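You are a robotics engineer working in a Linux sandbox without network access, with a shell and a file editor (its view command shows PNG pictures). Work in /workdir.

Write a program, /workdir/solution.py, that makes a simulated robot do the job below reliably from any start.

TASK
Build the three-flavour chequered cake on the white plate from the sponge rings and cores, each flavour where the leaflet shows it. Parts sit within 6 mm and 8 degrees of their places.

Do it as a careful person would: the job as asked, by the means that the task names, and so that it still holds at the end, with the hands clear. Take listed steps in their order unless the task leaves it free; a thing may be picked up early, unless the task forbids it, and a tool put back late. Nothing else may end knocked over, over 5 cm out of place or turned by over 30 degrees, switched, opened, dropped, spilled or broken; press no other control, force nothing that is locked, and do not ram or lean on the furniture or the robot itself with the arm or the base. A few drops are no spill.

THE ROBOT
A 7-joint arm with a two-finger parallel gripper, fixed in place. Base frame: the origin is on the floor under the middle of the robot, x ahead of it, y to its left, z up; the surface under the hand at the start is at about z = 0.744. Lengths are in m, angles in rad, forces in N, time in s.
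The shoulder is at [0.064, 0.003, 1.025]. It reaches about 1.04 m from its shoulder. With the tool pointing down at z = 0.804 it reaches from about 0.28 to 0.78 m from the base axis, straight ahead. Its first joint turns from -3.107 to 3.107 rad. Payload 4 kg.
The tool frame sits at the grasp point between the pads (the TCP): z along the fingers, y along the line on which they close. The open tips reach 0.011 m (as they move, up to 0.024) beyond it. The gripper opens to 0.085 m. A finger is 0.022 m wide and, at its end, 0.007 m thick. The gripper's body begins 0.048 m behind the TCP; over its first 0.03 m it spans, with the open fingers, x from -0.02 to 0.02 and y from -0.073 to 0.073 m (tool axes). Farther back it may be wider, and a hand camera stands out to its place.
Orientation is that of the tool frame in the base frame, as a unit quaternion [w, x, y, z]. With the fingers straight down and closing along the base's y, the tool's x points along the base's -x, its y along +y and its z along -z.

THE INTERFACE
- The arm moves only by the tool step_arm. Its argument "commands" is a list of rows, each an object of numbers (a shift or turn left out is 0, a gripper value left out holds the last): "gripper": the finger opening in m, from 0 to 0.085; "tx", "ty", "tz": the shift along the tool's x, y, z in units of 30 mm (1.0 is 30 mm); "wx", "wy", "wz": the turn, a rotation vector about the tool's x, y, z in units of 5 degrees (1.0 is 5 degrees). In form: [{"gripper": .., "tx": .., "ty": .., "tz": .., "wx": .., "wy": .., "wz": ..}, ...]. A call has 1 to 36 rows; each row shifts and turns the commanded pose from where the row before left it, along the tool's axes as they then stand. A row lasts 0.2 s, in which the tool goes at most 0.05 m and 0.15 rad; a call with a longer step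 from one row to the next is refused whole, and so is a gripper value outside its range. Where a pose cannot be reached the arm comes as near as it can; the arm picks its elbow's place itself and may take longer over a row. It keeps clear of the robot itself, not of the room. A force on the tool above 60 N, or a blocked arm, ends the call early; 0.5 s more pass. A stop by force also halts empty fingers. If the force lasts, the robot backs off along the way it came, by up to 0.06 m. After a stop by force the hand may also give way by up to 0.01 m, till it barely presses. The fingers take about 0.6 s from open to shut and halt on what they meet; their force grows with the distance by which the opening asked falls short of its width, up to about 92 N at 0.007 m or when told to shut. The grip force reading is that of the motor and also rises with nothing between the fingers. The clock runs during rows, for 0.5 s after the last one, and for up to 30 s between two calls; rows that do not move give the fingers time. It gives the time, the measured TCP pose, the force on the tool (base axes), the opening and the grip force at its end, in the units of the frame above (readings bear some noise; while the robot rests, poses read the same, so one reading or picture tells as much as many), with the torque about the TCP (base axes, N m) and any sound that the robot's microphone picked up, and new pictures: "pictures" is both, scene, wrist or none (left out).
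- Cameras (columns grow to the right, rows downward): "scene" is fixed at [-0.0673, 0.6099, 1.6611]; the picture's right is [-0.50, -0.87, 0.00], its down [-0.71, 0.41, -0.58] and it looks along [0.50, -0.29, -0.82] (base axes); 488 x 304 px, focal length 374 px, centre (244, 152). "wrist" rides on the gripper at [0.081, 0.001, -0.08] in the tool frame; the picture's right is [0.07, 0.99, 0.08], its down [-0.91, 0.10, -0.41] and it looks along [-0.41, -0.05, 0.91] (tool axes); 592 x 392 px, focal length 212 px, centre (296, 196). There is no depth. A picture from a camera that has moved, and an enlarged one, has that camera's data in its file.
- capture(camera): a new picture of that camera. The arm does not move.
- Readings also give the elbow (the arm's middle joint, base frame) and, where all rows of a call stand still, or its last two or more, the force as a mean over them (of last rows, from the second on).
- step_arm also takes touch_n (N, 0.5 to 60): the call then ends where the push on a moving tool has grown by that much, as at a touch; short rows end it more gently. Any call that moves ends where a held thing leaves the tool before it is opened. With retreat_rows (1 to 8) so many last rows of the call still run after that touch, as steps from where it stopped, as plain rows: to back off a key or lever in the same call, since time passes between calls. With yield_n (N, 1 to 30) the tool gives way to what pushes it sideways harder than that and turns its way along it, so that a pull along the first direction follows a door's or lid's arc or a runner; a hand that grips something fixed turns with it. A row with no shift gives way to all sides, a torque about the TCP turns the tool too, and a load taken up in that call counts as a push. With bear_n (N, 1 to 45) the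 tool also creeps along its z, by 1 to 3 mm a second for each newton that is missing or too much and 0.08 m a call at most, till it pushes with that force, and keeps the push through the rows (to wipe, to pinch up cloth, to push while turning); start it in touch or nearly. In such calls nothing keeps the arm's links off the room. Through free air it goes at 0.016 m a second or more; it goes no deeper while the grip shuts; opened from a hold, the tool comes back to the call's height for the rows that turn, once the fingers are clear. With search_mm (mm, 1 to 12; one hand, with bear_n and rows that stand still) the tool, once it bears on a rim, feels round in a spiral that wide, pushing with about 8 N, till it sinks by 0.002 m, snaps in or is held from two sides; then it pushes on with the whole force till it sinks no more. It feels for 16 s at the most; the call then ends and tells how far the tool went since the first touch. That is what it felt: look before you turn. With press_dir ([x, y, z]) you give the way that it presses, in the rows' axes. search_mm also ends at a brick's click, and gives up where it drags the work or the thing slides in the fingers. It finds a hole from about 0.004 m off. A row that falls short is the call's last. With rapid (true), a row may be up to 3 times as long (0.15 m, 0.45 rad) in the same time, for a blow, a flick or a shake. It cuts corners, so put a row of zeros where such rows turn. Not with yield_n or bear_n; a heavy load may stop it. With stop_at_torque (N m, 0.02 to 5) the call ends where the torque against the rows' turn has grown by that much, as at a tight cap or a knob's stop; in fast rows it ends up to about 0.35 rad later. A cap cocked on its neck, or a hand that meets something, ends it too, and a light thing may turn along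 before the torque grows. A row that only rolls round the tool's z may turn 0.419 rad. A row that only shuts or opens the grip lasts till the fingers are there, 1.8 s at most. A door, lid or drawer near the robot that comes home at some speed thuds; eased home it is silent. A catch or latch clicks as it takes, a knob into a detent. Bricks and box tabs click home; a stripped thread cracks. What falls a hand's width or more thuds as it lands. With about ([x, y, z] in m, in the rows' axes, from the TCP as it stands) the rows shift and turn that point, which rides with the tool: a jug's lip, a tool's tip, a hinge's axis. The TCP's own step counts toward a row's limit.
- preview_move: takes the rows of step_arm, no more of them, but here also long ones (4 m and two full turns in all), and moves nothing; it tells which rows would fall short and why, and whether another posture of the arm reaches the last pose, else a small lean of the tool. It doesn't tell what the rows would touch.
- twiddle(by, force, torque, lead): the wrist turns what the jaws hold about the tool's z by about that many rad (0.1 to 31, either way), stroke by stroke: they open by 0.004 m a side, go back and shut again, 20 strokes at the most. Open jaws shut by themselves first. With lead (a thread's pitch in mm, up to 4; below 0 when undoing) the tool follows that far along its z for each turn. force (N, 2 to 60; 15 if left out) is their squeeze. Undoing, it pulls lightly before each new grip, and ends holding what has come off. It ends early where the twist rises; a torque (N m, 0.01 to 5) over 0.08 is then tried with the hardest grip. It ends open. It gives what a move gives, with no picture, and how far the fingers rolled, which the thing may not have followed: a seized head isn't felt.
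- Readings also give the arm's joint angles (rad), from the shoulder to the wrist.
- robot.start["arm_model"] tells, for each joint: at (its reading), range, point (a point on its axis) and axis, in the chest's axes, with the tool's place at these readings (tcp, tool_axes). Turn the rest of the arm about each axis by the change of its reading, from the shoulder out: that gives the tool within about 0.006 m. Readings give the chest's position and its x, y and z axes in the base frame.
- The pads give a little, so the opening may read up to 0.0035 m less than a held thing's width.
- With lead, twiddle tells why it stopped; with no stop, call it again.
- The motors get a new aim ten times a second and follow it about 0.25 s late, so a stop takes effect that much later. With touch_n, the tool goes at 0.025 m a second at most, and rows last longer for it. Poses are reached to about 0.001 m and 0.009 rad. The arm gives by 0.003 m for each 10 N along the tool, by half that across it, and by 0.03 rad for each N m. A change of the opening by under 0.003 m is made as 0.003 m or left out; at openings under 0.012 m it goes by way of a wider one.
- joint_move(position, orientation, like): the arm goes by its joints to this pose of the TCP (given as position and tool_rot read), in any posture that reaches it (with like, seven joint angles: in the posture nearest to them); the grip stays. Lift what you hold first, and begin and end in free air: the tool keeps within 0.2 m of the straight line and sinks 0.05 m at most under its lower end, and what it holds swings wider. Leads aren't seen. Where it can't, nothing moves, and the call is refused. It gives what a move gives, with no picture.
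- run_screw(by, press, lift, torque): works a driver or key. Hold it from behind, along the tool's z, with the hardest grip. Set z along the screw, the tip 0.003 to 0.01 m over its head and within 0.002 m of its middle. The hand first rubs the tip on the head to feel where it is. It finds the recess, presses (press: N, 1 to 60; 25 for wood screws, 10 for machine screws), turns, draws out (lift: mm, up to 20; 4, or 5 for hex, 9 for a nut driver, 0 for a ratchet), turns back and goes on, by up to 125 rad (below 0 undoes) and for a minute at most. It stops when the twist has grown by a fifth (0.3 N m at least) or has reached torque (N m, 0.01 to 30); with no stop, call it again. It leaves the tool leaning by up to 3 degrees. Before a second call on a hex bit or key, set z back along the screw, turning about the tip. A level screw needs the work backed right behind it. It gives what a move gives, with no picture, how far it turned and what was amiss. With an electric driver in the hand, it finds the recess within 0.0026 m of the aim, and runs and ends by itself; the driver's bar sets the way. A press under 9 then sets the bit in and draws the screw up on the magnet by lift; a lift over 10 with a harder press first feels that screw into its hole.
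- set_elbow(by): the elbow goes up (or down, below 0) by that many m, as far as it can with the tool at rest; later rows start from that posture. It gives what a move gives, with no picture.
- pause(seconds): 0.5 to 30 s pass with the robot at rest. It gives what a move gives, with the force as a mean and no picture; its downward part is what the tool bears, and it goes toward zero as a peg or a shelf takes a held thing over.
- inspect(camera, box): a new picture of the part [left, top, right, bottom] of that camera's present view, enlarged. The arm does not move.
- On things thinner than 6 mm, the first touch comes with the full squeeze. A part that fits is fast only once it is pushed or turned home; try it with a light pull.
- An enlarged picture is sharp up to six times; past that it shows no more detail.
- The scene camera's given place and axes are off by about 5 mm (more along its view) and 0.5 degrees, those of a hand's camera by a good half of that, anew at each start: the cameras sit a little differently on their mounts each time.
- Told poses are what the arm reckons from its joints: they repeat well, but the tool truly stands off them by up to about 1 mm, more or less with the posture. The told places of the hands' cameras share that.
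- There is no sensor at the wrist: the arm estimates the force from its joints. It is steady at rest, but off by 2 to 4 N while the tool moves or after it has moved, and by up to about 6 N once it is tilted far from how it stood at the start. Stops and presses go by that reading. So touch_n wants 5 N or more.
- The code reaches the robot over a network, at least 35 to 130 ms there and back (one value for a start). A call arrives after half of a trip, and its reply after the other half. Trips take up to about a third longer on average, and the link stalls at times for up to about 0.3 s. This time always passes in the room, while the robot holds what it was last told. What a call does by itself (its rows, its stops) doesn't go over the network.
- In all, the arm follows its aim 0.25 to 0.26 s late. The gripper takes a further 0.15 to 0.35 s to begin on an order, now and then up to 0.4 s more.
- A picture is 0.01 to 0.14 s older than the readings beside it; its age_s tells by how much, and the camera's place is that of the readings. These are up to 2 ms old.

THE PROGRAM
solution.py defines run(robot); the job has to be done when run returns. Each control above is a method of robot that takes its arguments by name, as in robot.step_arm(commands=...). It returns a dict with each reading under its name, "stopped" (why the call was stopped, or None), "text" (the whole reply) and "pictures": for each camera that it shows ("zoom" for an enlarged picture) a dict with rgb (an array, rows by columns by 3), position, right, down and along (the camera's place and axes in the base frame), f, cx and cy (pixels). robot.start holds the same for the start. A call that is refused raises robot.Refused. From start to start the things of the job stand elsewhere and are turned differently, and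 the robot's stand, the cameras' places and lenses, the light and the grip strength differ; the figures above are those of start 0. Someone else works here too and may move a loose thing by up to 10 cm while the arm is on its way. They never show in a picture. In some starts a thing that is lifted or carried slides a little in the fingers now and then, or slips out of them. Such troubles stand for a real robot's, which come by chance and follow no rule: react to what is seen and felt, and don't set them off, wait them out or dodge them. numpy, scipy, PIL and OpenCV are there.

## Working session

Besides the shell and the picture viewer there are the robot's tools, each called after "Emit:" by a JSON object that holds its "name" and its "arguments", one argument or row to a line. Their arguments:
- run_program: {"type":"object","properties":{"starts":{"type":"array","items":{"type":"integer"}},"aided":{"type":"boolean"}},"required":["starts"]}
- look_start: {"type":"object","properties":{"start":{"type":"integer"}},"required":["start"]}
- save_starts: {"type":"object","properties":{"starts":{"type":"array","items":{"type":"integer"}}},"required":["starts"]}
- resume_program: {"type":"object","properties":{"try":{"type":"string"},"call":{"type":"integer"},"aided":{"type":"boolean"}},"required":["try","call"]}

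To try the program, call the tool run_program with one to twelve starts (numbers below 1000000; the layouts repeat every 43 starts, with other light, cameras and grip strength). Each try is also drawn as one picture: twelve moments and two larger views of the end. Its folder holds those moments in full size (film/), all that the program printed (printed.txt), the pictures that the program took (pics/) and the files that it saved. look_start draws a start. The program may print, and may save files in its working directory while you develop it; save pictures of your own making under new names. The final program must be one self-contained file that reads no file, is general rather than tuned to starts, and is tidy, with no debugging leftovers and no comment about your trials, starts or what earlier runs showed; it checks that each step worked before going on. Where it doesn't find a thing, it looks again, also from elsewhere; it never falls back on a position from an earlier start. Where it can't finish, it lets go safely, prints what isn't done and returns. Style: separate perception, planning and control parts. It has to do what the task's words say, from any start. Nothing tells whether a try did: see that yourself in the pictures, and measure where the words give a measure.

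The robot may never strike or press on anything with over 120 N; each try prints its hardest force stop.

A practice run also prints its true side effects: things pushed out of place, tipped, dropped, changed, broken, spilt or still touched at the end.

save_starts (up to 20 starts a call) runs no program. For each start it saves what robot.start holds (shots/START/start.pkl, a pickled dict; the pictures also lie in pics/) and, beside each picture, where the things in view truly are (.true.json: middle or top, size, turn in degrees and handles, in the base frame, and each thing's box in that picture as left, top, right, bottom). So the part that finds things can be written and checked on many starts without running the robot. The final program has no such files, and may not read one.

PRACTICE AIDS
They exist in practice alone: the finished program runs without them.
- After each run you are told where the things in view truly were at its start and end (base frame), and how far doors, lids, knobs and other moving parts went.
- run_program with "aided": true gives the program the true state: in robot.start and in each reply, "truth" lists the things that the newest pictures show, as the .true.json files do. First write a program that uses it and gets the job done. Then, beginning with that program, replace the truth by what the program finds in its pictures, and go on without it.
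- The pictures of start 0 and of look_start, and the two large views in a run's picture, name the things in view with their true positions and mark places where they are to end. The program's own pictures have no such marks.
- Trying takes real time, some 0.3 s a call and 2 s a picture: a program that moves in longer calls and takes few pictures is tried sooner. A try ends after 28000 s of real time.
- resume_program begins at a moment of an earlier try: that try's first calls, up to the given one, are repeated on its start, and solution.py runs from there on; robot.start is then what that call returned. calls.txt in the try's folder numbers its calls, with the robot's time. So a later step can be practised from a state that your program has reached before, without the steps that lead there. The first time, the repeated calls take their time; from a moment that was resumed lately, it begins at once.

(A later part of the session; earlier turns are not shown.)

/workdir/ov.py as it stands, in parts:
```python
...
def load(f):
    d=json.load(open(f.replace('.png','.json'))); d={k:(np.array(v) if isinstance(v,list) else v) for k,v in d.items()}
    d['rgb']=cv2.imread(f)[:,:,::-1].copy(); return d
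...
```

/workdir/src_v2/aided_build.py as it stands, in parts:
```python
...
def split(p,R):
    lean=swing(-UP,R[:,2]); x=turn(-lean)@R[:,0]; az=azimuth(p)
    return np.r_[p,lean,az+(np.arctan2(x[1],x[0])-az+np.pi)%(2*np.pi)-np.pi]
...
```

```bash
cd /workdir && cat src/b_view.py
```

```text
# ======================================================================================
# Perception
# ======================================================================================

class View:
    """A picture of the wrist camera, with a mask of what the hand hides in it."""

    def __init__(self, picture, tool, opening, mount_error):
        self.rgb = picture["rgb"].astype(np.float32)
        self.eye = np.array(picture["position"], float)
        self.axes = np.array([picture["right"], picture["down"], picture["along"]], float)
        self.focal = picture["f"]
        self.middle = np.array([picture["cx"], picture["cy"]]) - 0.5
        self.tool = tool
        self.correct(mount_error)
        self.clear = np.zeros(self.rgb.shape[:2], np.uint8)
        self.clear[2:-2, 2:-2] = 1
        self._hide_hand(opening)

    def correct(self, error):
        """Shifts and turns the camera by six numbers, given in its own axes."""
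        self.eye = self.eye + error[:3] @ self.axes
        self.axes = turn(-error[3:]) @ self.axes

    def project(self, points):
        local = (points - self.eye) @ self.axes.T
        return self.middle + self.focal * local[..., :2] / np.maximum(local[..., 2:], 1e-3)

    def sample(self, pixels):
        """The colours at a two-dimensional array of pixel positions."""
        return cv2.remap(self.rgb, pixels.astype(np.float32), None, cv2.INTER_LINEAR,
                         borderMode=cv2.BORDER_REPLICATE)

    def shows(self, pixels):
        limit = np.array(self.clear.shape[::-1]) - 1
        index = np.clip(np.rint(pixels), 0, limit).astype(int)
        return self.clear[index[..., 1], index[..., 0]] > 0

    def without(self, bodies):
        """This view with some bodies masked out, to measure what lies behind them."""
        view = copy(self)
        view.clear = self.clear.copy()
        for body in bodies:
            frame = facing_frame(body, self.eye)
            covered = self._hull(np.vstack([circle(body, frame, body.radius + 0.002, side)
                                            for side in (1, -1)]))
            if body.hole:
                top, bottom = (self._hull(circle(body, frame, body.hole - 0.002, side))
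                               for side in (1, -1))
                covered &= ~(top & bottom)
            view.clear[covered] = 0
        return view

    def retaken(self, other):
        """This view with another one's picture; what rides with the hand lies alike in both."""
        view = copy(self)
        view.rgb = other.rgb
        return view

    def _hide_hand(self, opening):
        pad, tip = opening / 2, tip_length(opening)
        # Cuts through a finger: half width along x, inner and outer y, and z.
        fingertip = [(0.013, pad - 0.003, pad + 0.009, tip + 0.002),
                     (0.013, pad - 0.002, pad + 0.016, tip - 0.012),
                     (0.013, pad - 0.002, pad + 0.016, tip - 0.04)]
        linkage = [(0.021, pad + 0.001, pad + 0.033, tip - 0.038),
                   (0.022, 0.005, 0.078, -0.07), (0.022, 0.005, 0.078, -0.085)]
        palm = [(0.038, 0.0, 0.04, -0.068), (0.038, 0.0, 0.04, -0.085)]
        for cuts, side in product((fingertip, linkage, palm), (1, -1)):
            corners = np.array([(sign * x, side * y, z) for x, *ys, z in cuts
                                for y in ys for sign in (1, -1)])
            self.clear[self._hull(self.tool.to_base(corners))] = 0

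    def _hull(self, points):
        pixels = np.clip(np.rint(self.project(points)), -5000, 5000).astype(np.int32)
        return cv2.fillConvexPoly(np.zeros_like(self.clear), cv2.convexHull(pixels), 1) > 0


# ---- Fitting a body's outline to the edges in a picture -------------------------------

ROUND = np.linspace(0, 2 * np.pi, 60, endpoint=False)
COS, SIN = np.cos(ROUND), np.sin(ROUND)
CLEAR_EDGE = 0.03  # relative change of colour per pixel


def facing_frame(body, eye):
    """Rows x, y, z of the body's frame in which the eye lies at y = 0 and x, z > 0."""
    sight = eye - body.centre
    z = body.axis if sight @ body.axis > 0 else -body.axis
    y = unit(np.cross(z, sight + [1e-7, 2e-7, 0]))
    return np.array([np.cross(y, z), y, z])


def circle(body, frame, radius, side):
    """Points round the face that is turned to the eye (side 1) or away from it (-1)."""
    local = np.c_[radius * COS, radius * SIN, np.full_like(COS, side * body.height / 2)]
    return body.centre + local @ frame


def outline(body, eye):
    """Points on the edges that the eye sees, their directions, and how sharp they are."""
    frame = facing_frame(body, eye)
    out, _, over = frame @ (eye - body.centre)
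    half, chamfer = body.height / 2, CHAMFER * body.scale
    tangents = np.c_[-SIN, COS, 0 * COS]
    pieces = []
    for radius, outward in [(body.radius, 1), (body.hole, -1)][:2 if body.hole else 1]:
        facing = outward * (out * COS - radius)
        wall_seen = facing > 0
        flat_sight = np.abs(facing) > over - half
        for side in (1, -1):
            # The slope of the line of sight decides which border of the chamfer shows.
            crease = wall_seen & (side > 0)
            inset = chamfer * (flat_sight & ~crease)
            r, z = radius - outward * inset, side * (half - chamfer + inset)
            seen = wall_seen | (side > 0)
            if body.kind == "plate":
                seen &= ~crease
            if side < 0 and outward < 0:
                share = body.height / (over + half)
                seen &= np.hypot(r * COS + share * (out - r * COS), (1 - share) * r * SIN) < radius
            sharpness = np.where(crease, 0.4, 1.0)
            pieces.append(np.c_[r * COS, r * SIN, z, tangents, sharpness][seen])
    if out > 1.5 * body.radius and body.kind != "plate":
        x = body.radius ** 2 / out
        y = np.sqrt(body.radius ** 2 - x ** 2)
        pieces.append([(x, side * y, z * half, 0, 0, 1, 1)
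                       for side in (1, -1) for z in (-0.6, -0.2, 0.2, 0.6)])
    table = np.vstack(pieces)
    return body.centre + table[:, :3] @ frame, table[:, 3:6] @ frame, table[:, 6]


class Edges(NamedTuple):
    """The edges that were found beside a body's outline."""
    points: np.ndarray    # on the body
    slopes: np.ndarray    # pixels across the outline for each metre that a point shifts
    offsets: np.ndarray   # pixels from the outline to the edge
    weights: np.ndarray
    extent: float         # how much of the outline shows
    support: float        # the share of that which lies on a clear edge


def in_sight(points, eye, others):
    """Which points no other body hides from the eye."""
    rays = points[:, None] + np.geomspace(0.003, 0.1, 14)[:, None] * unit(eye - points)[:, None]
    free = np.ones(len(points), bool)
    for other in others:
        free &= other.distance(rays).min(1) > -0.0005
    return free


def find_edges(view, body, reach, others=()):
    """Looks for the strongest edge within `reach` pixels of each point of the outline."""
    points, tangents, sharpness = outline(body, view.eye)
    pixels = view.project(points)
    shown = view.shows(pixels)
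    if others:
        shown &= in_sight(points, view.eye, others)
    if shown.sum() < 8:
        return Edges(points[:0], points[:0], sharpness[:0], sharpness[:0], 0.0, 0.0)
    points, tangents, sharpness, pixels = (a[shown] for a in (points, tangents, sharpness, pixels))
    along = unit(view.project(points + 1e-4 * tangents) - pixels)
    across = along[:, ::-1] * [1, -1]

    steps = np.arange(-reach - 1.5, reach + 1.6, 0.5)
    lines = pixels[:, None] + steps[:, None] * across[:, None]
    colours = sum(view.sample(lines + k * along[:, None]) for k in (-1.5, 0, 1.5)) / 3
    change = (colours[:, 4:] + colours[:, 3:-1] - colours[:, 1:-3] - colours[:, :-4]) / 3
    mean = cv2.blur(colours, (9, 1))[:, 2:-2] + 12
    # Shadows and grain change the brightness only, so that counts less than a change of hue.
    brightness = np.linalg.norm(mean, axis=2)
    shading = (change * mean).sum(2) / brightness
    strength = np.sqrt(np.maximum((change ** 2).sum(2) - 0.88 * shading ** 2, 0))
    strength /= brightness.mean(1, keepdims=True)

    before, here, after = strength[:, :-2], strength[:, 1:-1], strength[:, 2:]
    steps = steps[3:-3]
    peaks = here * ((here >= before) & (here > after) & view.shows(lines[:, 3:-3]))
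    best = np.argmax(np.sqrt(peaks) * np.exp(-0.5 * (steps / reach) ** 2), axis=1)
    at = np.arange(len(best)), best
    bend = np.maximum(2 * here[at] - before[at] - after[at], 1e-6)
    offsets = steps[best] + np.clip(0.25 * (after[at] - before[at]) / bend, -0.25, 0.25)
    weights = sharpness * np.minimum(peaks[at] / CLEAR_EDGE, 1) ** 2

    depth = (points - view.eye) @ view.axes[2]
    radial = (across * (pixels - view.middle)).sum(1)
    slopes = np.c_[view.focal * across, -radial] @ view.axes / depth[:, None]
    leeway = np.maximum(1.0, 0.0008 * view.focal / depth)
    support = (weights * np.exp(-(offsets / leeway) ** 2)).sum() / sharpness.sum()
    return Edges(points, slopes, offsets, weights, sharpness.sum(), support)


def joint_support(found):
    """The support of several outlines together; a short stretch alone proves little."""
    extent = sum(edges.extent for edges in found)
    return float(sum(edges.extent * edges.support for edges in found) / max(extent, 20))


def body_slopes(body, edges):
    """How the outline's pixels follow a shift and a turn of the body."""
    return np.c_[edges.slopes, np.cross(edges.points - body.centre, edges.slopes)]


def robust_step(slopes, found, reach, drift, slack):
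    """A least-squares step that discounts outliers and holds `drift` within about `slack`."""
    slopes = np.vstack(slopes)
    offsets = np.concatenate([edges.offsets for edges in found])
    weights = np.concatenate([edges.weights for edges in found])
    step, stiffness = np.zeros(len(slack)), 1 / np.square(slack)
    for spread in (1.5 * reach, 0.75 * reach, 0.5 * reach):
        trust = weights / (1 + ((offsets - slopes @ step) / spread) ** 2) ** 2
        step = np.linalg.solve(slopes.T @ (slopes * trust[:, None]) + np.diag(stiffness),
                               slopes.T @ (trust * offsets) - stiffness * drift)
    return step


def fit(views, guess, others, reaches, rise, tilt):
    """Moves a body onto its edges; `rise` and `tilt` tell how unsure its height and tilt are."""
    body, slack = guess, [0.02, 0.02, rise, tilt, tilt, tilt]
    for reach in reaches:
        found = [find_edges(view, body, reach, others) for view in views]
        drift = np.r_[body.centre - guess.centre, swing(guess.axis, body.axis)]
        step = robust_step([body_slopes(body, edges) for edges in found], found, reach, drift,
                           slack)
        body = replace(body, centre=body.centre + step[:3], axis=turn(step[3:]) @ body.axis)
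    return replace(body, support=joint_support([find_edges(view, body, 3, others)
                                                for view in views]))


def fit_stack(views, bodies, shift):
    """Slides a stack of bodies, as one, onto its edges. Gives its shift and the support."""
    for reach in (8, 5, 3, 3):
        moved = [body.shifted(shift) for body in bodies]
        found = [find_edges(view, body, reach, [other for other in moved if other is not body])
                 for view, body in product(views, moved)]
        shift = shift + robust_step([edges.slopes for edges in found], found, reach, np.zeros(3),
                                    [0.01, 0.01, 1e-6])
    return shift, joint_support(found)


def calibrate(views, bodies):
    """Fits the bodies, their common scale and the camera's mount to all views at once.

    The bodies and views are changed in place; the change of the mount is returned.
    """
    slack = np.concatenate([[0.05], [0.003] * 3, [0.006] * 3]
                           + [[0.02] * 3 + [0.3] * 3] * len(bodies)
                           + [[0.0003] * 3 + [0.0007] * 3] * len(views))
    total = np.zeros(len(slack))
    blocks = [slice(start, start + 6) for start in range(1, len(slack), 6)]
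    mount, of_body, of_view = blocks[0], blocks[1:1 + len(bodies)], blocks[1 + len(bodies):]
    for index, reach in enumerate((7, 6, 5, 4, 3, 3, 3, 2, 2)):
        tables, found = [], []
        for (body, body_block), (view, view_block) in product(zip(bodies, of_body),
                                                              zip(views, of_view)):
            edges = find_edges(view, body, reach)
            if index > 3 and edges.support < 0.4:
                continue  # the body stood elsewhere when this picture was taken
            slopes = np.zeros((len(edges.points), len(slack)))
            slopes[:, 0] = (edges.slopes * (edges.points - body.centre)).sum(1)
            slopes[:, body_block] = body_slopes(body, edges)
            slopes[:, mount] = slopes[:, view_block] = -np.c_[
                edges.slopes @ view.axes.T,
                np.cross(edges.points - view.eye, edges.slopes) @ view.axes.T]
            tables.append(slopes)
            found.append(edges)
        if not found:
            break
        step = robust_step(tables, found, reach, total, slack)
        total += step
        for body, block in zip(bodies, of_body):
            body.scale *= 1 + step[0]
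            body.centre = body.centre + step[block][:3]
            body.axis = turn(step[block][3:]) @ body.axis
        for view, block in zip(views, of_view):
            view.correct(step[mount] + step[block])
    return total[mount]
```

```bash
cd /workdir && cat src/c_find.py; sed -n 1,70p src/d_leaf.py
```

```text
# ---- Finding the plate and the parts --------------------------------------------------

WORK_AREA = np.array([[0.2, -0.8], [1.0, 0.85]])
MAP_CELL = 0.0016
WELL_SUPPORTED = 0.5
NO_TILT = 0.001


class RoundnessMap:
    """The edges of a view, laid onto a level plane, in which circles can be looked for."""

    def __init__(self, view, z):
        xs, ys = (np.arange(low, high, MAP_CELL) for low, high in WORK_AREA.T)
        self.points = np.dstack(np.broadcast_arrays(xs[:, None], ys, z))
        pixels = view.project(self.points)
        colours = cv2.GaussianBlur(view.sample(pixels), (0, 0), 1.0) + 12
        brightness = np.linalg.norm(colours, axis=2, keepdims=True)
        hue = colours / brightness
        dx, dy = ((change - 0.65 * hue * (change * hue).sum(2, keepdims=True)) / brightness
                  for change in np.gradient(colours, axis=(0, 1)))
        tensor = np.dstack([(dx * dx - dy * dy).sum(2), (2 * dx * dy).sum(2),
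                            (dx * dx + dy * dy).sum(2)])
        tensor = cv2.GaussianBlur(tensor, (0, 0), 1.0) * view.shows(pixels)[..., None]
        self.directions = tensor[..., :2] / (tensor[..., 2:] + (0.6 * CLEAR_EDGE) ** 2)

    def centres(self, radii, count):
        """The likeliest middles of concentric circles with these radii."""
        size = int(max(radii) / MAP_CELL) + 4
        x, y = np.mgrid[-size:size + 1, -size:size + 1] * MAP_CELL
        band = sum(np.exp(-0.5 * ((np.hypot(x, y) - r) / MAP_CELL) ** 2) for r in radii if r)
        kernel = band / band.sum() * np.exp(2j * np.arctan2(y, x))
        score = (cv2.filter2D(self.directions[..., 0], -1, kernel.real)
                 + cv2.filter2D(self.directions[..., 1], -1, kernel.imag))
        peaks = (score == cv2.dilate(score, np.ones((9, 9)))) & (score > 0.12)
        return self.points[peaks][np.argsort(-score[peaks])[:count]]


def share_shown(view, body):
    return view.shows(view.project(outline(body, view.eye)[0])).mean()


def face_pixels(view, body, shares=(0.3, 0.5, 0.7)):
    """Visible pixels round the near face, at shares of the way from its inner to its outer edge."""
    frame = facing_frame(body, view.eye)
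    radii = body.hole + np.array(shares) * (body.radius - body.hole)
    pixels = view.project(np.vstack([circle(body, frame, radius, 1) for radius in radii]))
    return pixels[view.shows(pixels)]


def colours_at(view, pixels):
    return view.sample(pixels[None])[0] if len(pixels) else np.zeros((0, 3))


def face_colours(views, body):
    return np.vstack([colours_at(view, face_pixels(view, body)) for view in views])


def stands_out(view, body):
    """Whether the body's face is smooth and of another colour than what lies around it."""
    face, around = face_pixels(view, body), face_pixels(view, body, (1.4, 1.7))
    if min(len(face), len(around)) < 30:
        return False
    inside, outside = (np.median(colours_at(view, pixels), axis=0) + 12
                       for pixels in (face, around))
    grain = np.hypot(*((colours_at(view, face + step) - colours_at(view, face - step)).sum(1)
                       for step in np.eye(2)))
    ratio = np.log(inside / outside)
    contrast = np.hypot(ratio.std(), ratio.mean() / 3)
    return np.median(grain) < 0.1 * inside.sum() and contrast > 0.02


def measure(views, guess, others=(), reach=8, rise=0.01, tilt=0.3):
    """Fits a body to those of the views that show it, and notes its colour."""
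    views = [view for view in views if share_shown(view, guess) > 0.25]
    if not views:
        return replace(guess, support=0.0)
    # A wide search can mistake a wall's upper edge for its lower one, so the tilt comes last.
    slid = fit(views, guess, others, (reach, 5, 3), rise, NO_TILT)
    body = fit(views, slid, others, (3, 2, 2), rise, tilt)
    if body.support < 0.75 and tilt > 0.1:
        body = best_supported([body, fit(views, guess, others, (reach, 6, 4, 3, 2), rise, tilt)])
    colours = face_colours(views, body)
    if not len(colours):
        return replace(guess, support=0.0)
    return replace(body, axis=body.axis * np.copysign(1, body.axis[2]),
                   colour=np.median(colours, axis=0))


def steadied(body, axis):
    """The body with the expected axis, unless the measured one differs by more than noise."""
    askew = np.linalg.norm(np.cross(body.axis, axis)) * body.radius > 0.0025
    return body if askew else replace(body, axis=axis)


def best_supported(bodies):
    return max(bodies, key=lambda body: body.support, default=None)


def tipped_guesses(body):
    """The ways in which a part may lean on an edge or on the cake, or lie on its side."""
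    tilts = {"large ring": (0.2, 0.6), "small ring": (0.35, 0.8), "core": (0.6, np.pi / 2)}
    return [replace(body, axis=turn(tilt * level_direction(heading)) @ UP)
            for tilt in tilts[body.kind] for heading in np.arange(7) * 2 * np.pi / 7]


def find_plate(view, rim_level):
    """The white plate in one view, with the scale that fits it, or None."""
    chart = RoundnessMap(view, rim_level)
    plates = [measure([view], Body("plate", centre, scale), tilt=0.01)
              for scale in np.arange(0.88, 1.13, 0.04)
              for centre in chart.centres([SHAPES["plate"][0] * scale], 3)]
    plate = best_supported(plate for plate in plates if plate.support > WELL_SUPPORTED
                           and is_white(view, plate) and is_white(view, plate, (0.2, 0.4)))
    if plate is None:
        return None
    stretch = (rim_level - view.eye[2]) / (plate.centre[2] - view.eye[2])
    return replace(plate, centre=view.eye + stretch * (plate.centre - view.eye),
                   scale=stretch * plate.scale)


def is_white(view, plate, shares=(0.85, 0.9, 0.95)):
    """Goes by default by the rim, which stays in sight when something lies on the plate."""
    colours = colours_at(view, face_pixels(view, plate, shares))
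    pale = (colours.min(1) > 0.38 * colours.max(1)) & (colours.max(1) > 100)
    return pale.sum() > 0.5 * max(len(pale), 20)


def clashes(body, other):
    """Whether a find is only another reading of a known body, or of that body's hole."""
    if body.radius > 0.8 * other.hole and np.linalg.norm(body.centre - other.centre) < 0.014:
        return True
    if abs(body.radius - other.hole) < 0.003 and level_distance(body.centre, other.centre) < 0.006:
        return True
    frame = facing_frame(body, body.centre + body.axis)
    inside = circle(body, frame, (body.radius + body.hole) / 2, 0)
    return other.distance(inside).min() < 0.004


# Hue in degrees, saturation and the logarithm of the brightness: usual values and spreads.
FLAVOUR_LOOKS = {"cocoa": ((34, 0.8, -0.85), (6.5, 0.1, 0.28)),
                 "lemon": ((50, 0.55, -0.12), (7, 0.3, 0.16)),
                 "cherry": ((9, 0.45, -0.16), (8, 0.2, 0.18))}
WORST_MISFIT = 25.0


def flavour_misfit(colours, flavour):
    """How unlike the flavour a colour, or each of several colours, looks."""
    hsv = cv2.cvtColor(np.float32(colours).reshape(1, -1, 3) / 255, cv2.COLOR_RGB2HSV)
    hue, saturation, value = hsv.reshape(colours.shape).T
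    usual, spreads = FLAVOUR_LOOKS[flavour]
    trust = np.clip(2 * saturation, 0.4, 1)  # sunlight washes the hue out
    gaps = (trust * ((hue - usual[0] + 180) % 360 - 180), saturation - usual[1],
            np.log(value + 1e-3) - usual[2])
    return sum((gap / spread) ** 2 for gap, spread in zip(gaps, spreads))


def name_parts(bodies, names):
    """Matches bodies with names, each a kind and a flavour; some may stay without a match."""
    misfit = np.full((len(names), len(bodies)), WORST_MISFIT)
    for (i, (kind, flavour)), (j, body) in product(enumerate(names), enumerate(bodies)):
        if body.kind == kind:
            doubt = 50 * max(0.0, 0.8 - body.support)
            misfit[i, j] = min(WORST_MISFIT, flavour_misfit(body.colour, flavour) + doubt)
    return {names[i]: replace(bodies[j], flavour=names[i][1])
            for i, j in zip(*linear_sum_assignment(misfit)) if misfit[i, j] < WORST_MISFIT}


def could_be(body, names):
    return any(body.kind == kind and flavour_misfit(body.colour, flavour) < 2 * WORST_MISFIT
               for kind, flavour in names)


def shows_its_flavour(views, body):
    """Whether most of the body's face looks about as much like its flavour as like any."""
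    colours = face_colours(views, body)
    least = np.min([flavour_misfit(colours, flavour) for flavour in FLAVOURS], axis=0)
    return np.mean(flavour_misfit(colours, body.flavour) < least + 3) > 0.7


def recognised(body):
    return body.support > WELL_SUPPORTED and could_be(body, [body.name])


def find_parts(views, names, top_level, scale, known, is_possible):
    """Looks for the named parts besides the known bodies, at places that `is_possible` allows.

    A find has to show in at least two of the views. Gives the parts found, by their names.
    """
    found = []

    def is_open(body):
        return is_possible(body.centre) and not any(clashes(body, other) for other in known + found)

    def claim(bodies, least):
        for body in sorted(bodies, key=lambda b: -b.support - 0.2 * bool(b.hole)):
            if (body.support > least and is_open(body)
                    and -0.04 < body.centre[2] - top_level < 0.025
                    and sum(stands_out(view, body) for view in views) > 1):
                found.append(body)
        return name_parts(found, names)

    sightings = []
    for view in views:
        chart = RoundnessMap(view, top_level)
        for kind in sorted({kind for kind, _ in names}):
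            radius, hole, height = np.array(SHAPES[kind]) * scale
            guesses = [Body(kind, centre - UP * height / 2, scale)
                       for centre in chart.centres([radius, hole], 10 if hole else 50)]
            sightings += [(view, guess, measure([view], guess)) for guess in guesses
                          if is_open(guess) and stands_out(view, guess)]
    flat = [measure(views, body, known) for *_, body in sightings if body.support > 0.4]
    named = claim(flat, 0.7)

    missing = [name for name in names if name not in named]
    tipped = [best_supported(measure([view], lean) for lean in tipped_guesses(guess))
              for view, guess, body in sightings
              if body.support > 0.25 and is_open(guess) and could_be(body, missing)]
    tipped = sorted(filter(is_open, tipped), key=lambda body: -body.support)[:5 * len(missing)]
    tipped = [measure(views, lean, known) for body in tipped
              if body.support > WELL_SUPPORTED for lean in [body] + tipped_guesses(body)]
    return claim(flat + tipped, 0.55)


def find_again(views, part, others=()):
    """A part at or close by its known pose, or None."""
    best = measure(views, part, others)
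    if best.support < 0.75:
        shifts = 0.008 * np.vstack([np.eye(3), -np.eye(3)])
        guesses = tipped_guesses(part) + [part.shifted(shift) for shift in shifts]
        other = best_supported(measure(views, guess, others, reach=12) for guess in guesses)
        if other.support > best.support + 0.08:
            best = other
    return best if recognised(best) and any(stands_out(view, best) for view in views) else None


def appears_in(view, part, others):
    return find_edges(view, part, 3, others).support > 0.4 and stands_out(view, part)


def keeps_its_place(view, core):
    """Whether a held core lies as expected; one view tells its distance only roughly."""
    found = measure([view], core, reach=5, tilt=NO_TILT)
    sight, shift = unit(core.centre - view.eye), found.centre - core.centre
    return (found.support > 0.4 and could_be(found, [core.name])
            and np.linalg.norm(np.cross(shift, sight)) < 0.002 and abs(shift @ sight) < 0.006)


def looks_empty(views, ring):
    """Whether the foot of the ring's inner wall shows, which a part in its hole would hide."""
    strengths = []
    for view in views:
        edges = find_edges(view, ring, 3)
        x, y, z = (edges.points - ring.centre).T
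        strengths += list(edges.weights[(z < 0) & (np.hypot(x, y) < ring.hole + 0.003)])
    return not strengths or np.percentile(strengths, 30) > 0.55


def find_at_seat(views, seat, stack):
    """The part that belongs in this seat, if it lies in it or sticks in its mouth; else None."""
    if seat.kind != "large ring" and looks_empty(views, stack[-1]):
        return None
    guesses = [seat.shifted(UP * rise) for rise in np.arange(0, 0.03, 0.006)]
    part = best_supported(measure(views, guess, stack, tilt=NO_TILT) for guess in guesses)
    tipped = best_supported(measure(views, lean, stack, reach=12)
                            for guess in guesses[1:4] for lean in [guess] + tipped_guesses(guess))
    if tipped.support > part.support + 0.15:
        part = tipped
    is_there = (part.support > (WELL_SUPPORTED if part.hole else 0.4)
                and part.centre[2] > seat.centre[2] - part.height / 3
                and (part.support > 0.65 or shows_its_flavour(views, part)))
    return part if is_there else None


def find_slide(views, bodies):
    """How far some bodies have slid, as one, within a finger's width of their known place."""
    starts = [np.zeros(3)] + [0.008 * level_direction(heading) for heading in ROUND[::10]]
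    shift, support = max((fit_stack(views, bodies, start) for start in starts),
                         key=lambda found: found[1])
    return shift * (support > 0.45)


def find_stack(views, bodies):
    """How far the plate, with what is on it, stands from its known place; None if not seen."""
    def confirmed(shift, support):
        if len(bodies) > 1:
            return support > 0.39
        return support > 0.5 and any(is_white(view, bodies[0].shifted(shift)) for view in views)

    shift, support = fit_stack(views, bodies, np.zeros(3))
    if confirmed(shift, support):
        return shift
    top = [body for body in bodies if body.kind in ("plate", "large ring")][-1]
    chart = RoundnessMap(views[-1], top.centre[2] + top.height / 2)
    fits = [fit_stack(views, bodies, (centre - top.centre) * [1, 1, 0])
            for centre in chart.centres([top.radius, top.hole], 12)
            if level_distance(centre, top.centre) < 0.22]
    fits = [found for found in fits if confirmed(*found)
            and find_edges(views[-1], bodies[0].shifted(found[0]), 3,
                           [body.shifted(found[0]) for body in bodies[1:]]).support > 0.4]
    return max(fits, key=lambda found: found[1])[0] if fits else None


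class Board(NamedTuple):
    """The work board: the middle of its top, the heading of its short side, and half its size."""
    middle: np.ndarray
    heading: float
    half: np.ndarray

    @property
    def axes(self):
        return np.array([level_direction(self.heading), level_direction(self.heading + np.pi / 2)])

    def inset(self, points):
        """How far inside the board's edges points lie, seen from above."""
        return (self.half - np.abs((points - self.middle) @ self.axes.T)).min(-1)

    def distance(self, points):
        """The distance of points from the board and from the counter under it."""
        over = points[..., 2] - self.middle[2]
        return np.minimum(np.maximum(over, -self.inset(points) - 0.002), over + BOARD_THICKNESS)


def find_board(views, plate, bodies):
    """Finds the board's four edges, where the colourful wood meets the grey counter."""
    origin = plate.centre - UP * RIM_OVER_BOARD * plate.scale
    cell = 0.002
    depths, widths = np.arange(-0.4, 0.3, cell), np.arange(-0.56, 0.56, cell)
    grid = np.dstack(np.meshgrid(depths, widths, indexing="ij"))
    points = origin + grid @ np.eye(2, 3)
    total, count = np.zeros((2,) + points.shape[:2])
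    for view in views:
        pixels = view.project(points)
        colours = cv2.GaussianBlur(view.sample(pixels), (0, 0), 1.0) + 5
        shown = view.without(bodies).shows(pixels)
        total += shown * (1 - colours.min(2) / colours.max(2))
        count += shown
    saturation = np.where(count > 0, total / np.maximum(count, 1), np.nan)

    def edge_pair(rises, places, shortest, longest):
        apart = places - places[:, None]
        possible = (apart > shortest) & (apart < longest) & (places * places[:, None] < 0)
        score = np.where(possible, rises[:, None] - rises, -np.inf)
        first, last = np.unravel_index(np.argmax(score), score.shape)
        return score[first, last], first, last

    boards = []
    for heading in np.radians(np.arange(-28, 28.1, 0.5)):
        turned = (grid @ turn(-UP * heading)[:2, :2] - grid[0, 0]) / cell
        chart = cv2.remap(saturation, turned[..., ::-1].astype(np.float32), None, cv2.INTER_LINEAR,
                          borderValue=np.nan)
        rises = np.nansum(np.gradient(chart, axis=0)[:, np.abs(widths) < 0.36], axis=1)
        long_score, near, far = edge_pair(rises, depths, 0.25, 0.35)
        rises = np.nansum(np.gradient(chart, axis=1)[near:far], axis=0)
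        short_score, right, left = edge_pair(rises, widths, 0.65, 0.86)
        low, high = grid[near, right], grid[far, left]
        middle = origin + turn(UP * heading) @ np.r_[(low + high) / 2, 0]
        boards.append((long_score + short_score, Board(middle, heading, (high - low) / 2)))
    return max(boards, key=lambda found: found[0])[1]


# ---- Reading the leaflet --------------------------------------------------------------

SHEET_WIDTH, SHEET_HEIGHT, SHEET_SLOPE = 0.42, 0.302, np.radians(61)
SHEET_CELL = 0.002
PANEL_WIDTH, PANEL_HEIGHT = 0.1005, 0.087
PANELS_CORNER = (0.009, 0.030)
# Steps 2 to 10 each draw the part to add in full colour over the faded cake so far:
# how far under the panel's top its middle lies, its half width and its half height.
STEP_DRAWINGS = [(0.045, 0.029, 0.022), (0.041, 0.021, 0.018), (0.045, 0.012, 0.012),
                 (0.044, 0.025, 0.020), (0.040, 0.018, 0.016), (0.047, 0.012, 0.012),
                 (0.042, 0.023, 0.018), (0.038, 0.016, 0.014), (0.047, 0.012, 0.012)]
# The share of the paper's red, green and blue that each flavour's ink leaves.
INKS = {"cocoa": (0.37, 0.26, 0.09), "lemon": (0.85, 0.73, 0.29), "cherry": (0.75, 0.42, 0.32)}


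class Sheet(NamedTuple):
    """The leaflet's printed face: its top left corner, and the way that it leans back."""
    corner: np.ndarray
    heading: float
    match: float = 0.0

    @property
    def axes(self):
        """Rows: to the right, down the sheet, and into it."""
        right = level_direction(self.heading - np.pi / 2)
        down = -level_direction(self.heading) * np.cos(SHEET_SLOPE) - UP * np.sin(SHEET_SLOPE)
        return np.array([right, down, np.cross(right, down)])

    @property
    def middle(self):
        return self.points(np.array([SHEET_WIDTH, SHEET_HEIGHT]) / 2)

    def points(self, spots):
        return self.corner + spots @ self.axes[:2]

    def distance(self, points):
        """The distance of points from the sheet and from its stand behind it."""
        half = np.array([SHEET_WIDTH, SHEET_HEIGHT, 0.17]) / 2
        beyond = np.abs((points - self.corner) @ self.axes.T - half) - half
        return np.linalg.norm(np.maximum(beyond, 0), axis=-1) + np.minimum(beyond.max(-1), 0)


def panel_spot(panel, right, down):
    """The spot on the sheet that lies so far from the middle of a panel's upper edge."""
    row, column = divmod(panel, 4)
    return np.add(PANELS_CORNER, ((column + 0.5) * PANEL_WIDTH + right, row * PANEL_HEIGHT + down))


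def sheet_template():
    """Where the sheet bears ink, whatever the flavours are."""
    ink = np.zeros((round(SHEET_HEIGHT / SHEET_CELL), round(SHEET_WIDTH / SHEET_CELL)), np.float32)

    def blot(spot, half_width, half_height, depth):
        size = (2 * half_width / SHEET_CELL, 2 * half_height / SHEET_CELL)
        cv2.ellipse(ink, (tuple(spot / SHEET_CELL), size, 0), depth, -1)

    for step, (down, half_width, half_height) in enumerate(STEP_DRAWINGS):
        panel, kind = step + 1, KINDS[step % 3]
        cake = (0.062, 0.039, 0.028) if kind == "core" else (0.056, 0.026, 0.023)
        blot(panel_spot(panel, 0, cake[0]), *cake[1:], 0.45 if step else 0.0)
        blot(panel_spot(panel, 0, down), half_width, half_height, 0.85)
        if kind == "large ring":
            blot(panel_spot(panel, 0, down), 0.63 * half_width, 0.42 * half_height, 0.2)
        blot(panel_spot(panel, 0.0395, 0.009), 0.008, 0.007, 0.7)
        blot(panel_spot(panel, -0.045, 0.009), 0.004, 0.008, 0.6)
    blot(panel_spot(10, 0, 0.043), 0.035, 0.036, 0.85)
    blot(panel_spot(11, 0, 0.050), 0.028, 0.028, 0.85)
    ink[4:11, 7:107] = 0.4  # the title
    return cv2.GaussianBlur(ink, (0, 0), 1.0)
```

```bash
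cd /workdir && cat mk.sh mkf.sh; cat src/z_debug.py src/y_faults.py; ls; ls shots | wc -l; cat shots/42/pics/*wrist*.true.json 2>/dev/null | head -50; ls runs/041_start42; cat runs/041_start42/pics/254_wrist.json
```

```text
#!/bin/sh
# mk.sh            -> final program;  mk.sh debug [extra files] -> with the debugging wrapper
cd /workdir
if [ "$1" = debug ]; then shift; cat src/[a-h]_*.py "$@" src/z_debug.py > solution.py; else cat src/[a-h]_*.py > solution.py; fi
python3 -m py_compile solution.py && python3 -m pyflakes solution.py 2>/dev/null; awk 'length>100{print FILENAME": "FNR}' src/[a-h]_*.py; wc -l solution.py
#!/bin/sh
# mkf.sh SEED COUNT "MENU" : debug build with injected faults
cd /workdir
printf '\nSEED, COUNT, MENU = %s, %s, %s\n' "$1" "$2" "$3" > /tmp/menu.py
./mk.sh debug /tmp/menu.py src/y_faults.py


# ---- debugging wrapper (not part of the final program) ----
import pickle as _pickle, time as _time, traceback as _tb
np.set_printoptions(suppress=True, linewidth=200)
_T = {}; _REC = []; _SUM = []; _NOW = [0]; _T0 = _time.time()
def _small(r):
    return dict(r, pictures={k: dict(p, rgb=cv2.imencode('.jpg', p['rgb'][..., ::-1], [cv2.IMWRITE_JPEG_QUALITY, 98, cv2.IMWRITE_JPEG_SAMPLING_FACTOR, cv2.IMWRITE_JPEG_SAMPLING_FACTOR_444])[1]) for k, p in (r.get('pictures') or {}).items()})
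class _Spy:
    def __init__(s, robot):
        s.r = robot; s.start = robot.start; s.Refused = robot.Refused; _REC.append(('start', {}, _small(robot.start)))
    def __getattr__(s, n):
        def f(**kw):
            r = getattr(s.r, n)(**kw); _REC.append((n, kw, _small(r)))
            if n == 'capture': _T.update({t['name']: t for t in r.get('truth', [])}); print('   pic', len(_REC) - 1)
            else:
                _NOW[0] = r['time']
                print('  ', n, len(kw.get('commands', [])), r['time'], r['position'], 'w', r['gripper_width'], r['finger_force'], 'F', r['wrist_force'], 'q', np.round(r['joint angles'], 1), r['stopped'] or '')
            return r
        return f
def _tn(b): return 'cake plate' if b.kind == 'plate' else f'{b.flavour} sponge core' if b.kind == 'core' else f'{b.kind.split()[0]} {b.flavour} sponge ring'
def _err(b):
    t = _T.get(_tn(b))
    if not t: return '%s %s sup %.2f tilt %.0f' % (_tn(b), b.centre.round(4), b.support, np.degrees(b.tilt))
    c = np.array(t['centre']) + UP * 0.0055 * (b.kind == 'plate')
    return '%s err %s sup %.2f tilt %.0f/%d' % (_tn(b), ((b.centre - c) * 1e3).round(1), b.support, np.degrees(b.tilt), t['tilt'])
def _wrap(owner, n, after=None):
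    g = owner[n] if isinstance(owner, dict) else getattr(owner, n)
    def f(*a, **k):
        if owner is Job: print('>', n, [x for x in a if isinstance(x, tuple) and isinstance(x[0], str)])
        t = _time.process_time(); r = g(*a, **k)
        if after: print('<', n, '%.1fs' % (_time.process_time() - t), after(r, *a))
        return r
    if isinstance(owner, dict): owner[n] = f
    else: setattr(owner, n, f)
def _axes(r, part, *a):
    if r is None: return None
    lean, tw = lean_and_twist(Pose(part.centre, r)); p = np.degrees(np.arccos(min(1, abs(r[:, 2] @ part.axis))))
    if p > 12 or part.tilt > 0.05: _SUM.append('%s t%.0f p%.0f' % (part.kind[:2], np.degrees(part.tilt), p))
    return '%s lean %.0f twist %.0f pitch %.0f' % (_err(part), np.degrees(np.linalg.norm(lean)), np.degrees(tw), p)
_wrap(Job, 'survey', lambda r, j: 'scale %.4f\n  ' % j.scene.plate.scale + '\n  '.join(map(_err, j.scene.bodies())))
_wrap(Job, 'read_leaflet', lambda r, j: (j.scene.sheet.match, [f for _, f in j.recipe]))
_wrap(Job, 'check_hold', lambda r, j, v: _err(j.held.carried(v.tool)) + ' in hand %s' % (j.held.centre * 1e3).round(1))
_wrap(Job, 'look_over_board', lambda r, j: '\n  '.join(map(_err, j.scene.bodies())))
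for _n in ('fetch', 'search', 'deliver', 'set_down', 'press_home', 'put', 'back_off', 'grasp', 'nudge'): _wrap(Job, _n)
_wrap(Job, 'check_seat', lambda r, j: r)
_wrap(globals(), 'plan_grasp', _axes)
_wrap(globals(), 'find_stack', lambda r, *a: None if r is None else (r * 1e3).round(1))
_wrap(globals(), 'find_at_seat', lambda r, v, seat, st: r and _err(r) + ' off seat %s' % ((r.centre - seat.centre) * 1e3).round(1))
_CALLS = []
def _keep(n):
    g = globals()[n]
    def f(views, *a):
        r = g(views, *a); _CALLS.append((n, [(v.tag, v.eye, v.axes) for v in (views if isinstance(views, list) else [views])], _pickle.loads(_pickle.dumps([[vars(b) for b in (x if isinstance(x, list) else [x])] for x in a])))); return r
    globals()[n] = f
_keep('find_at_seat'); _keep('keeps_its_place')
_wrap(globals(), 'keeps_its_place', lambda r, *a: r)
_wrap(Scene, 'follow_layers', lambda r, s, v, u: '%d: ' % len(u) + ' | '.join('off %s %s' % ((s.offset(l) * 1e3)[:2].round(1), _err(l[0]).split('ring ')[1].split(' sup')[0]) for l in s.layers) + ' | ' + _err(s.plate).split(' sup')[0])
_nudge0 = Job.nudge
def _ndg(j, l): _SUM.append('n%d:%.1f' % (j.scene.cake.index(l[0]) // 3, 1e3 * np.linalg.norm(j.scene.offset(l)))); _nudge0(j, l)
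Job.nudge = _ndg
_look = Arm.look
def _lk(s): v = _look(s); v.tag = len(_REC) - 1; return v
Arm.look = _lk
_init = Setback.__init__
def _sb(s, m): _init(s, m); print('!!', m); _SUM.append('!%.0f %s' % (_NOW[0], m.replace('the commanded pose is now the measured one', '')[:70]))
Setback.__init__ = _sb
_wrap(Job, 'report', lambda r, j: _SUM.append(r[:40] + ' ' + ','.join(f[:2] for _, f in j.recipe or [])))
_run = run
def run(robot):
    try: _run(_Spy(robot))
    except Exception: _SUM.append(_tb.format_exc()[-900:])
    _pickle.dump(_REC, open('rec.pkl', 'wb')); _pickle.dump(_CALLS, open('calls.pkl', 'wb'))
    if 'cake plate' in _T:
        p = _T['cake plate']; h = 0.025 * p['size'][0] / 0.172; S = [t for n, t in _T.items() if 'sponge' in n]
        d = np.array([np.subtract(t['centre'], p['centre']) for t in S]); z = (d[:, 2] - 0.002) % h - h / 2
        _SUM.append('TRUE xy<=%.1f z<=%.1f tilt<=%d' % (np.hypot(*d[:, :2].T).max() * 1e3, abs(z).max() * 1e3, max(t['tilt'] for t in S)))
    print(' ' * 2400); print('SUM %.0fs cpu %.0f real %.0f' % (_NOW[0], _time.process_time(), _time.time() - _T0), ' | '.join(_SUM))


# ---- fault injection for practice (not part of the final program) ----
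_F = dict(rng=None, plan={}, now=None)
_MENU = MENU
def _fault_setup(job):
    if _F['rng'] is None:
        rng = _F['rng'] = np.random.default_rng(int(job.arm.robot.start['pictures']['wrist']['rgb'].sum()) + SEED)
        for i in rng.choice(9, COUNT, replace=False):
            m = _MENU[i % 3]
            if m: _F['plan'][int(i)] = m[rng.integers(len(m))]
def _note(job, s):
    print('FAULT', s); _SUM.append('#%d %s' % (len(job.scene.cake), s))
def _drop(job, s):
    g = grip_for(job.held); _note(job, s)
    job.arm.set_opening(g.release); job.arm.robot.pause(seconds=1.0); job.arm.set_opening(g.hold)
    job.arm.aim = job.arm.pose
    raise Setback('left')
_grasp0, _travel0, _put0 = Job.grasp, Job.travel, Job.put
def _grasp(job, part, axes):
    _fault_setup(job); rng = _F['rng']
    _F['now'] = _F['plan'].pop(len(job.scene.cake), None)
    if _F['now'] == 'slide':
        d = axes @ np.array([rng.uniform(-1, 1) * (0.003 if part.hole else 0.007), 0, -rng.uniform(0.001, 0.008 if part.hole else 0.004)])
        r = turn(axes[:, 1] * rng.uniform(-0.2, 0.2))
        _note(job, 'slide %s %.0f' % ((d * 1e3).round(), np.degrees(np.linalg.norm(turn_vector(r)))))
        arm, stroke = job.arm, grasp_stroke(part, axes)
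        arm.move(Pose(stroke.hover.position + d, r @ axes)); arm.feel_along(Pose(stroke.end.position + d, r @ axes)); arm.take_hold(grip_for(part))
        job.taken = job.scene.loose.pop(part.name)
        job.held, job.has_slid = part.carried(stroke.end.inverse()), False
        arm.move(Pose(stroke.end.position + d + UP * 0.03, r @ axes), stroke.end.shifted(UP * LIFT), speed=0.08)
        job.check_hold(arm.look()); return
    _grasp0(job, part, axes)
    if _F['now'] == 'lift': _F['now'] = None; _drop(job, 'lift')
def _travel(job, goal, opening=None):
    if job.held and _F['now'] == 'carry':
        _F['now'] = None; share = _F['rng'].uniform(0.1, 1.0)
        poses = [job.arm.aim]
        for g in plan_route(job.arm.aim, goal, hand_points(job.arm.opening, job.held), job.scene.obstacles()): poses += eased(poses[-1], g, 0.15)
        poses = poses[:max(2, round(share * len(poses)))]
        job.arm.reading = job.arm.robot.step_arm(commands=[row(*p) for p in zip(poses, poses[1:])][:36])
        _drop(job, 'carry %.2f d%.0f h%.0f' % (share, 1e3 * level_distance(job.held.carried(job.arm.pose).centre, job.scene.plate.centre), 1e3 * (job.held.carried(job.arm.pose).centre[2] - job.scene.board_level)))
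    _travel0(job, goal, opening)
def _put(job, stroke):
    if _F['now'] == 'offset':
        _F['now'] = None; d = level_direction(_F['rng'].uniform(0, 6.3)) * _F['rng'].uniform(0.004, 0.008)
        _note(job, 'offset %s' % (d[:2] * 1e3).round()); stroke = Stroke(*(p.shifted(d) for p in stroke))
    _put0(job, stroke)
Job.grasp, Job.travel, Job.put = _grasp, _travel, _put
_seat0 = Job.check_seat
def _seat(job):
    if _F['now'] == 'push' and job.scene.cake:
        _F['now'] = None; scene, arm = job.scene, job.arm
        k = max(0, len(scene.layers) - 1 - int(_F['rng'].random() < (0.7 if len(scene.layers) == 3 else 0.3))); layer = scene.layers[k]
        for _ in range(10):
            d = level_direction(_F['rng'].uniform(0, 6.3)) * _F['rng'].uniform(0.005, 0.010 if k else 0.007)
            stroke = plan_nudge([layer[0], Body('core', 9 * UP)], d, scene.obstacles())
            if stroke: break
        if stroke:
            _note(job, 'push L%d %s' % (k, (-d[:2] * 1e3).round()))
            above = within_reach(stroke.hover.shifted(UP * 0.08))
            job.travel(above, SHUT); arm.feel_along(stroke.hover); arm.feel_along(stroke.end, speed=0.01); arm.move(stroke.hover, above, speed=0.08)
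        else: _note(job, 'no push')
    return _seat0(job)
Job.check_seat = _seat
_plan0, _fetch0 = plan_grasp, Job.fetch
def _fetch(job, name):
    _fault_setup(job); _F['job'] = job; _fetch0(job, name)
Job.fetch = _fetch
def plan_grasp(part, seat, obstacles, failed):
    job = _F['job']
    if _F['plan'].get(len(job.scene.cake)) == 'pitch':
        for p in ([_F['rng'].choice([25, 30, 35, 40, 45])] if part.hole else (80, 70, 60)):
            options = []
            for sg, side, spin in product((1, -1), (1, -1), np.radians(np.arange(0, 360, 10))):
                axes = turn(swing(UP, side * part.axis)) @ hand_axes(bearing(part.centre) + spin, sg * np.radians(p))
                if axes[2, 2] > -0.5: continue
                st = grasp_stroke(part, axes)
                options.append((strain([*st, st.end.shifted(UP * LIFT)]) + axes[2, 1] ** 2, st, hand_points(grip_for(part).entry), axes))
            axes, c = cheapest(options, obstacles)
            if c < 2: _note(job, 'pitch %d' % p); return axes
    return _plan0(part, seat, obstacles, failed)
__pycache__
col.pkl
cols.pkl
cols.py
conv14.py
conv15.py
dev.py
ds.py
ed.py
fin.py
final_candidate.py
grips.py
holds.py
l1.py
last.py
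leafrect.pkl
leafs.py
leafviews.pkl
lib_base.py
m1.py
m2.py
m3.py
m4.py
mk.sh
mkf.sh
mont.py
ov.py
pics
runs
sb.sh
seats.py
shots
slides.py
solution.py
src
src_v1
src_v2
stack.py
start0
surv.py
t1.py
t10.py
t11.py
t12.py
t13.py
t14.py
t15.py
t16.py
t17.py
t18.py
t19.py
t2.py
t20.py
t21.py
t22.py
t23.py
t24.py
t25.py
t26.py
t27.py
t28.py
t29.py
t3.py
t30.py
t31.py
t32.py
t33.py
t34.py
t35.py
t36.py
t37.py
t38.py
t4.py
t5.py
t6.py
t7.py
t8.py
t9.py
tr.py
unused.py
v
169
calls.txt
film
film.png
pics
printed.txt
solution.py
{"position": [0.455, -0.2065, 1.1699], "right": [-0.1442, -0.9895, 0.0156], "down": [-0.9787, 0.145, 0.1454], "along": [-0.1461, 0.0058, -0.9892], "f": 229.1, "cx": 296.0, "cy": 196.0, "age_s": 0.032}
```

```bash
cd /workdir && ls shots | tr '\n' ' '; echo; ls shots/0 shots/0/pics; python3 - <<'E'
import json,glob,pickle
for f in glob.glob('shots/0/pics/*.true.json'):
    print(f)
    for t in json.load(open(f)): print('  ',t)
E
python3 - <<'E'
from PIL import Image, ImageDraw
import glob
f=sorted(glob.glob('/workdir/runs/041_start42/pics/*.png'))[:6]
W,H=592,392
m=Image.new('RGB',(W*3,H*2))
for i,p in enumerate(f):
    im=Image.open(p).resize((W,H),Image.LANCZOS);d=ImageDraw.Draw(im);d.rectangle([0,0,90,12],fill='black');d.text((2,0),p.split('/')[-1],fill='white')
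    m.paste(im,((i%3)*W,(i//3)*H))
m.save('/workdir/v/s42b.png')
E
```

```text
0 1 10 102450 11 111264 115140 12 129525 13 130824 13865 14 144752 15 153298 16 160570 168799 17 179595 18 185045 187422 188143 19 19539 196621 2 20 206238 206375 209897 21 210853 22 222059 225945 228658 23 234740 234926 235644 24 249235 25 251142 256001 257021 257634 26 261401 26544 27 277975 278479 28 281313 289614 29 292802 294818 296185 3 304657 306436 31447 33292 335490 347809 348483 351960 353596 354579 3598 360985 362026 372786 389510 394889 4 408677 417923 41928 422058 425679 432323 432472 436905 437812 441328 442992 445999 447435 45884 468678 47183 471939 477198 480067 481181 485519 486314 5 500979 501767 505003 506240 509995 512014 517048 518585 524910 52682 531368 537555 541038 549820 570708 572977 576176 5830 584174 585676 591222 595344 6 611124 627869 639129 643116 652336 653215 657130 661995 666893 66929 678456 679104 682737 69473 696527 7 723202 723745 740374 74138 747901 752802 760850 767219 769201 774702 79561 795818 8 809748 81364 816201 826957 832054 837946 840848 847401 850864 8557 9 92857 94112 
shots/0:
pics
start.pkl

shots/0/pics:
000_scene.json
000_scene.png
000_scene.true.json
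000_wrist.json
000_wrist.png
000_wrist.true.json
shots/0/pics/000_wrist.true.json
   time_s
   things
shots/0/pics/000_scene.true.json
   time_s
   things
```

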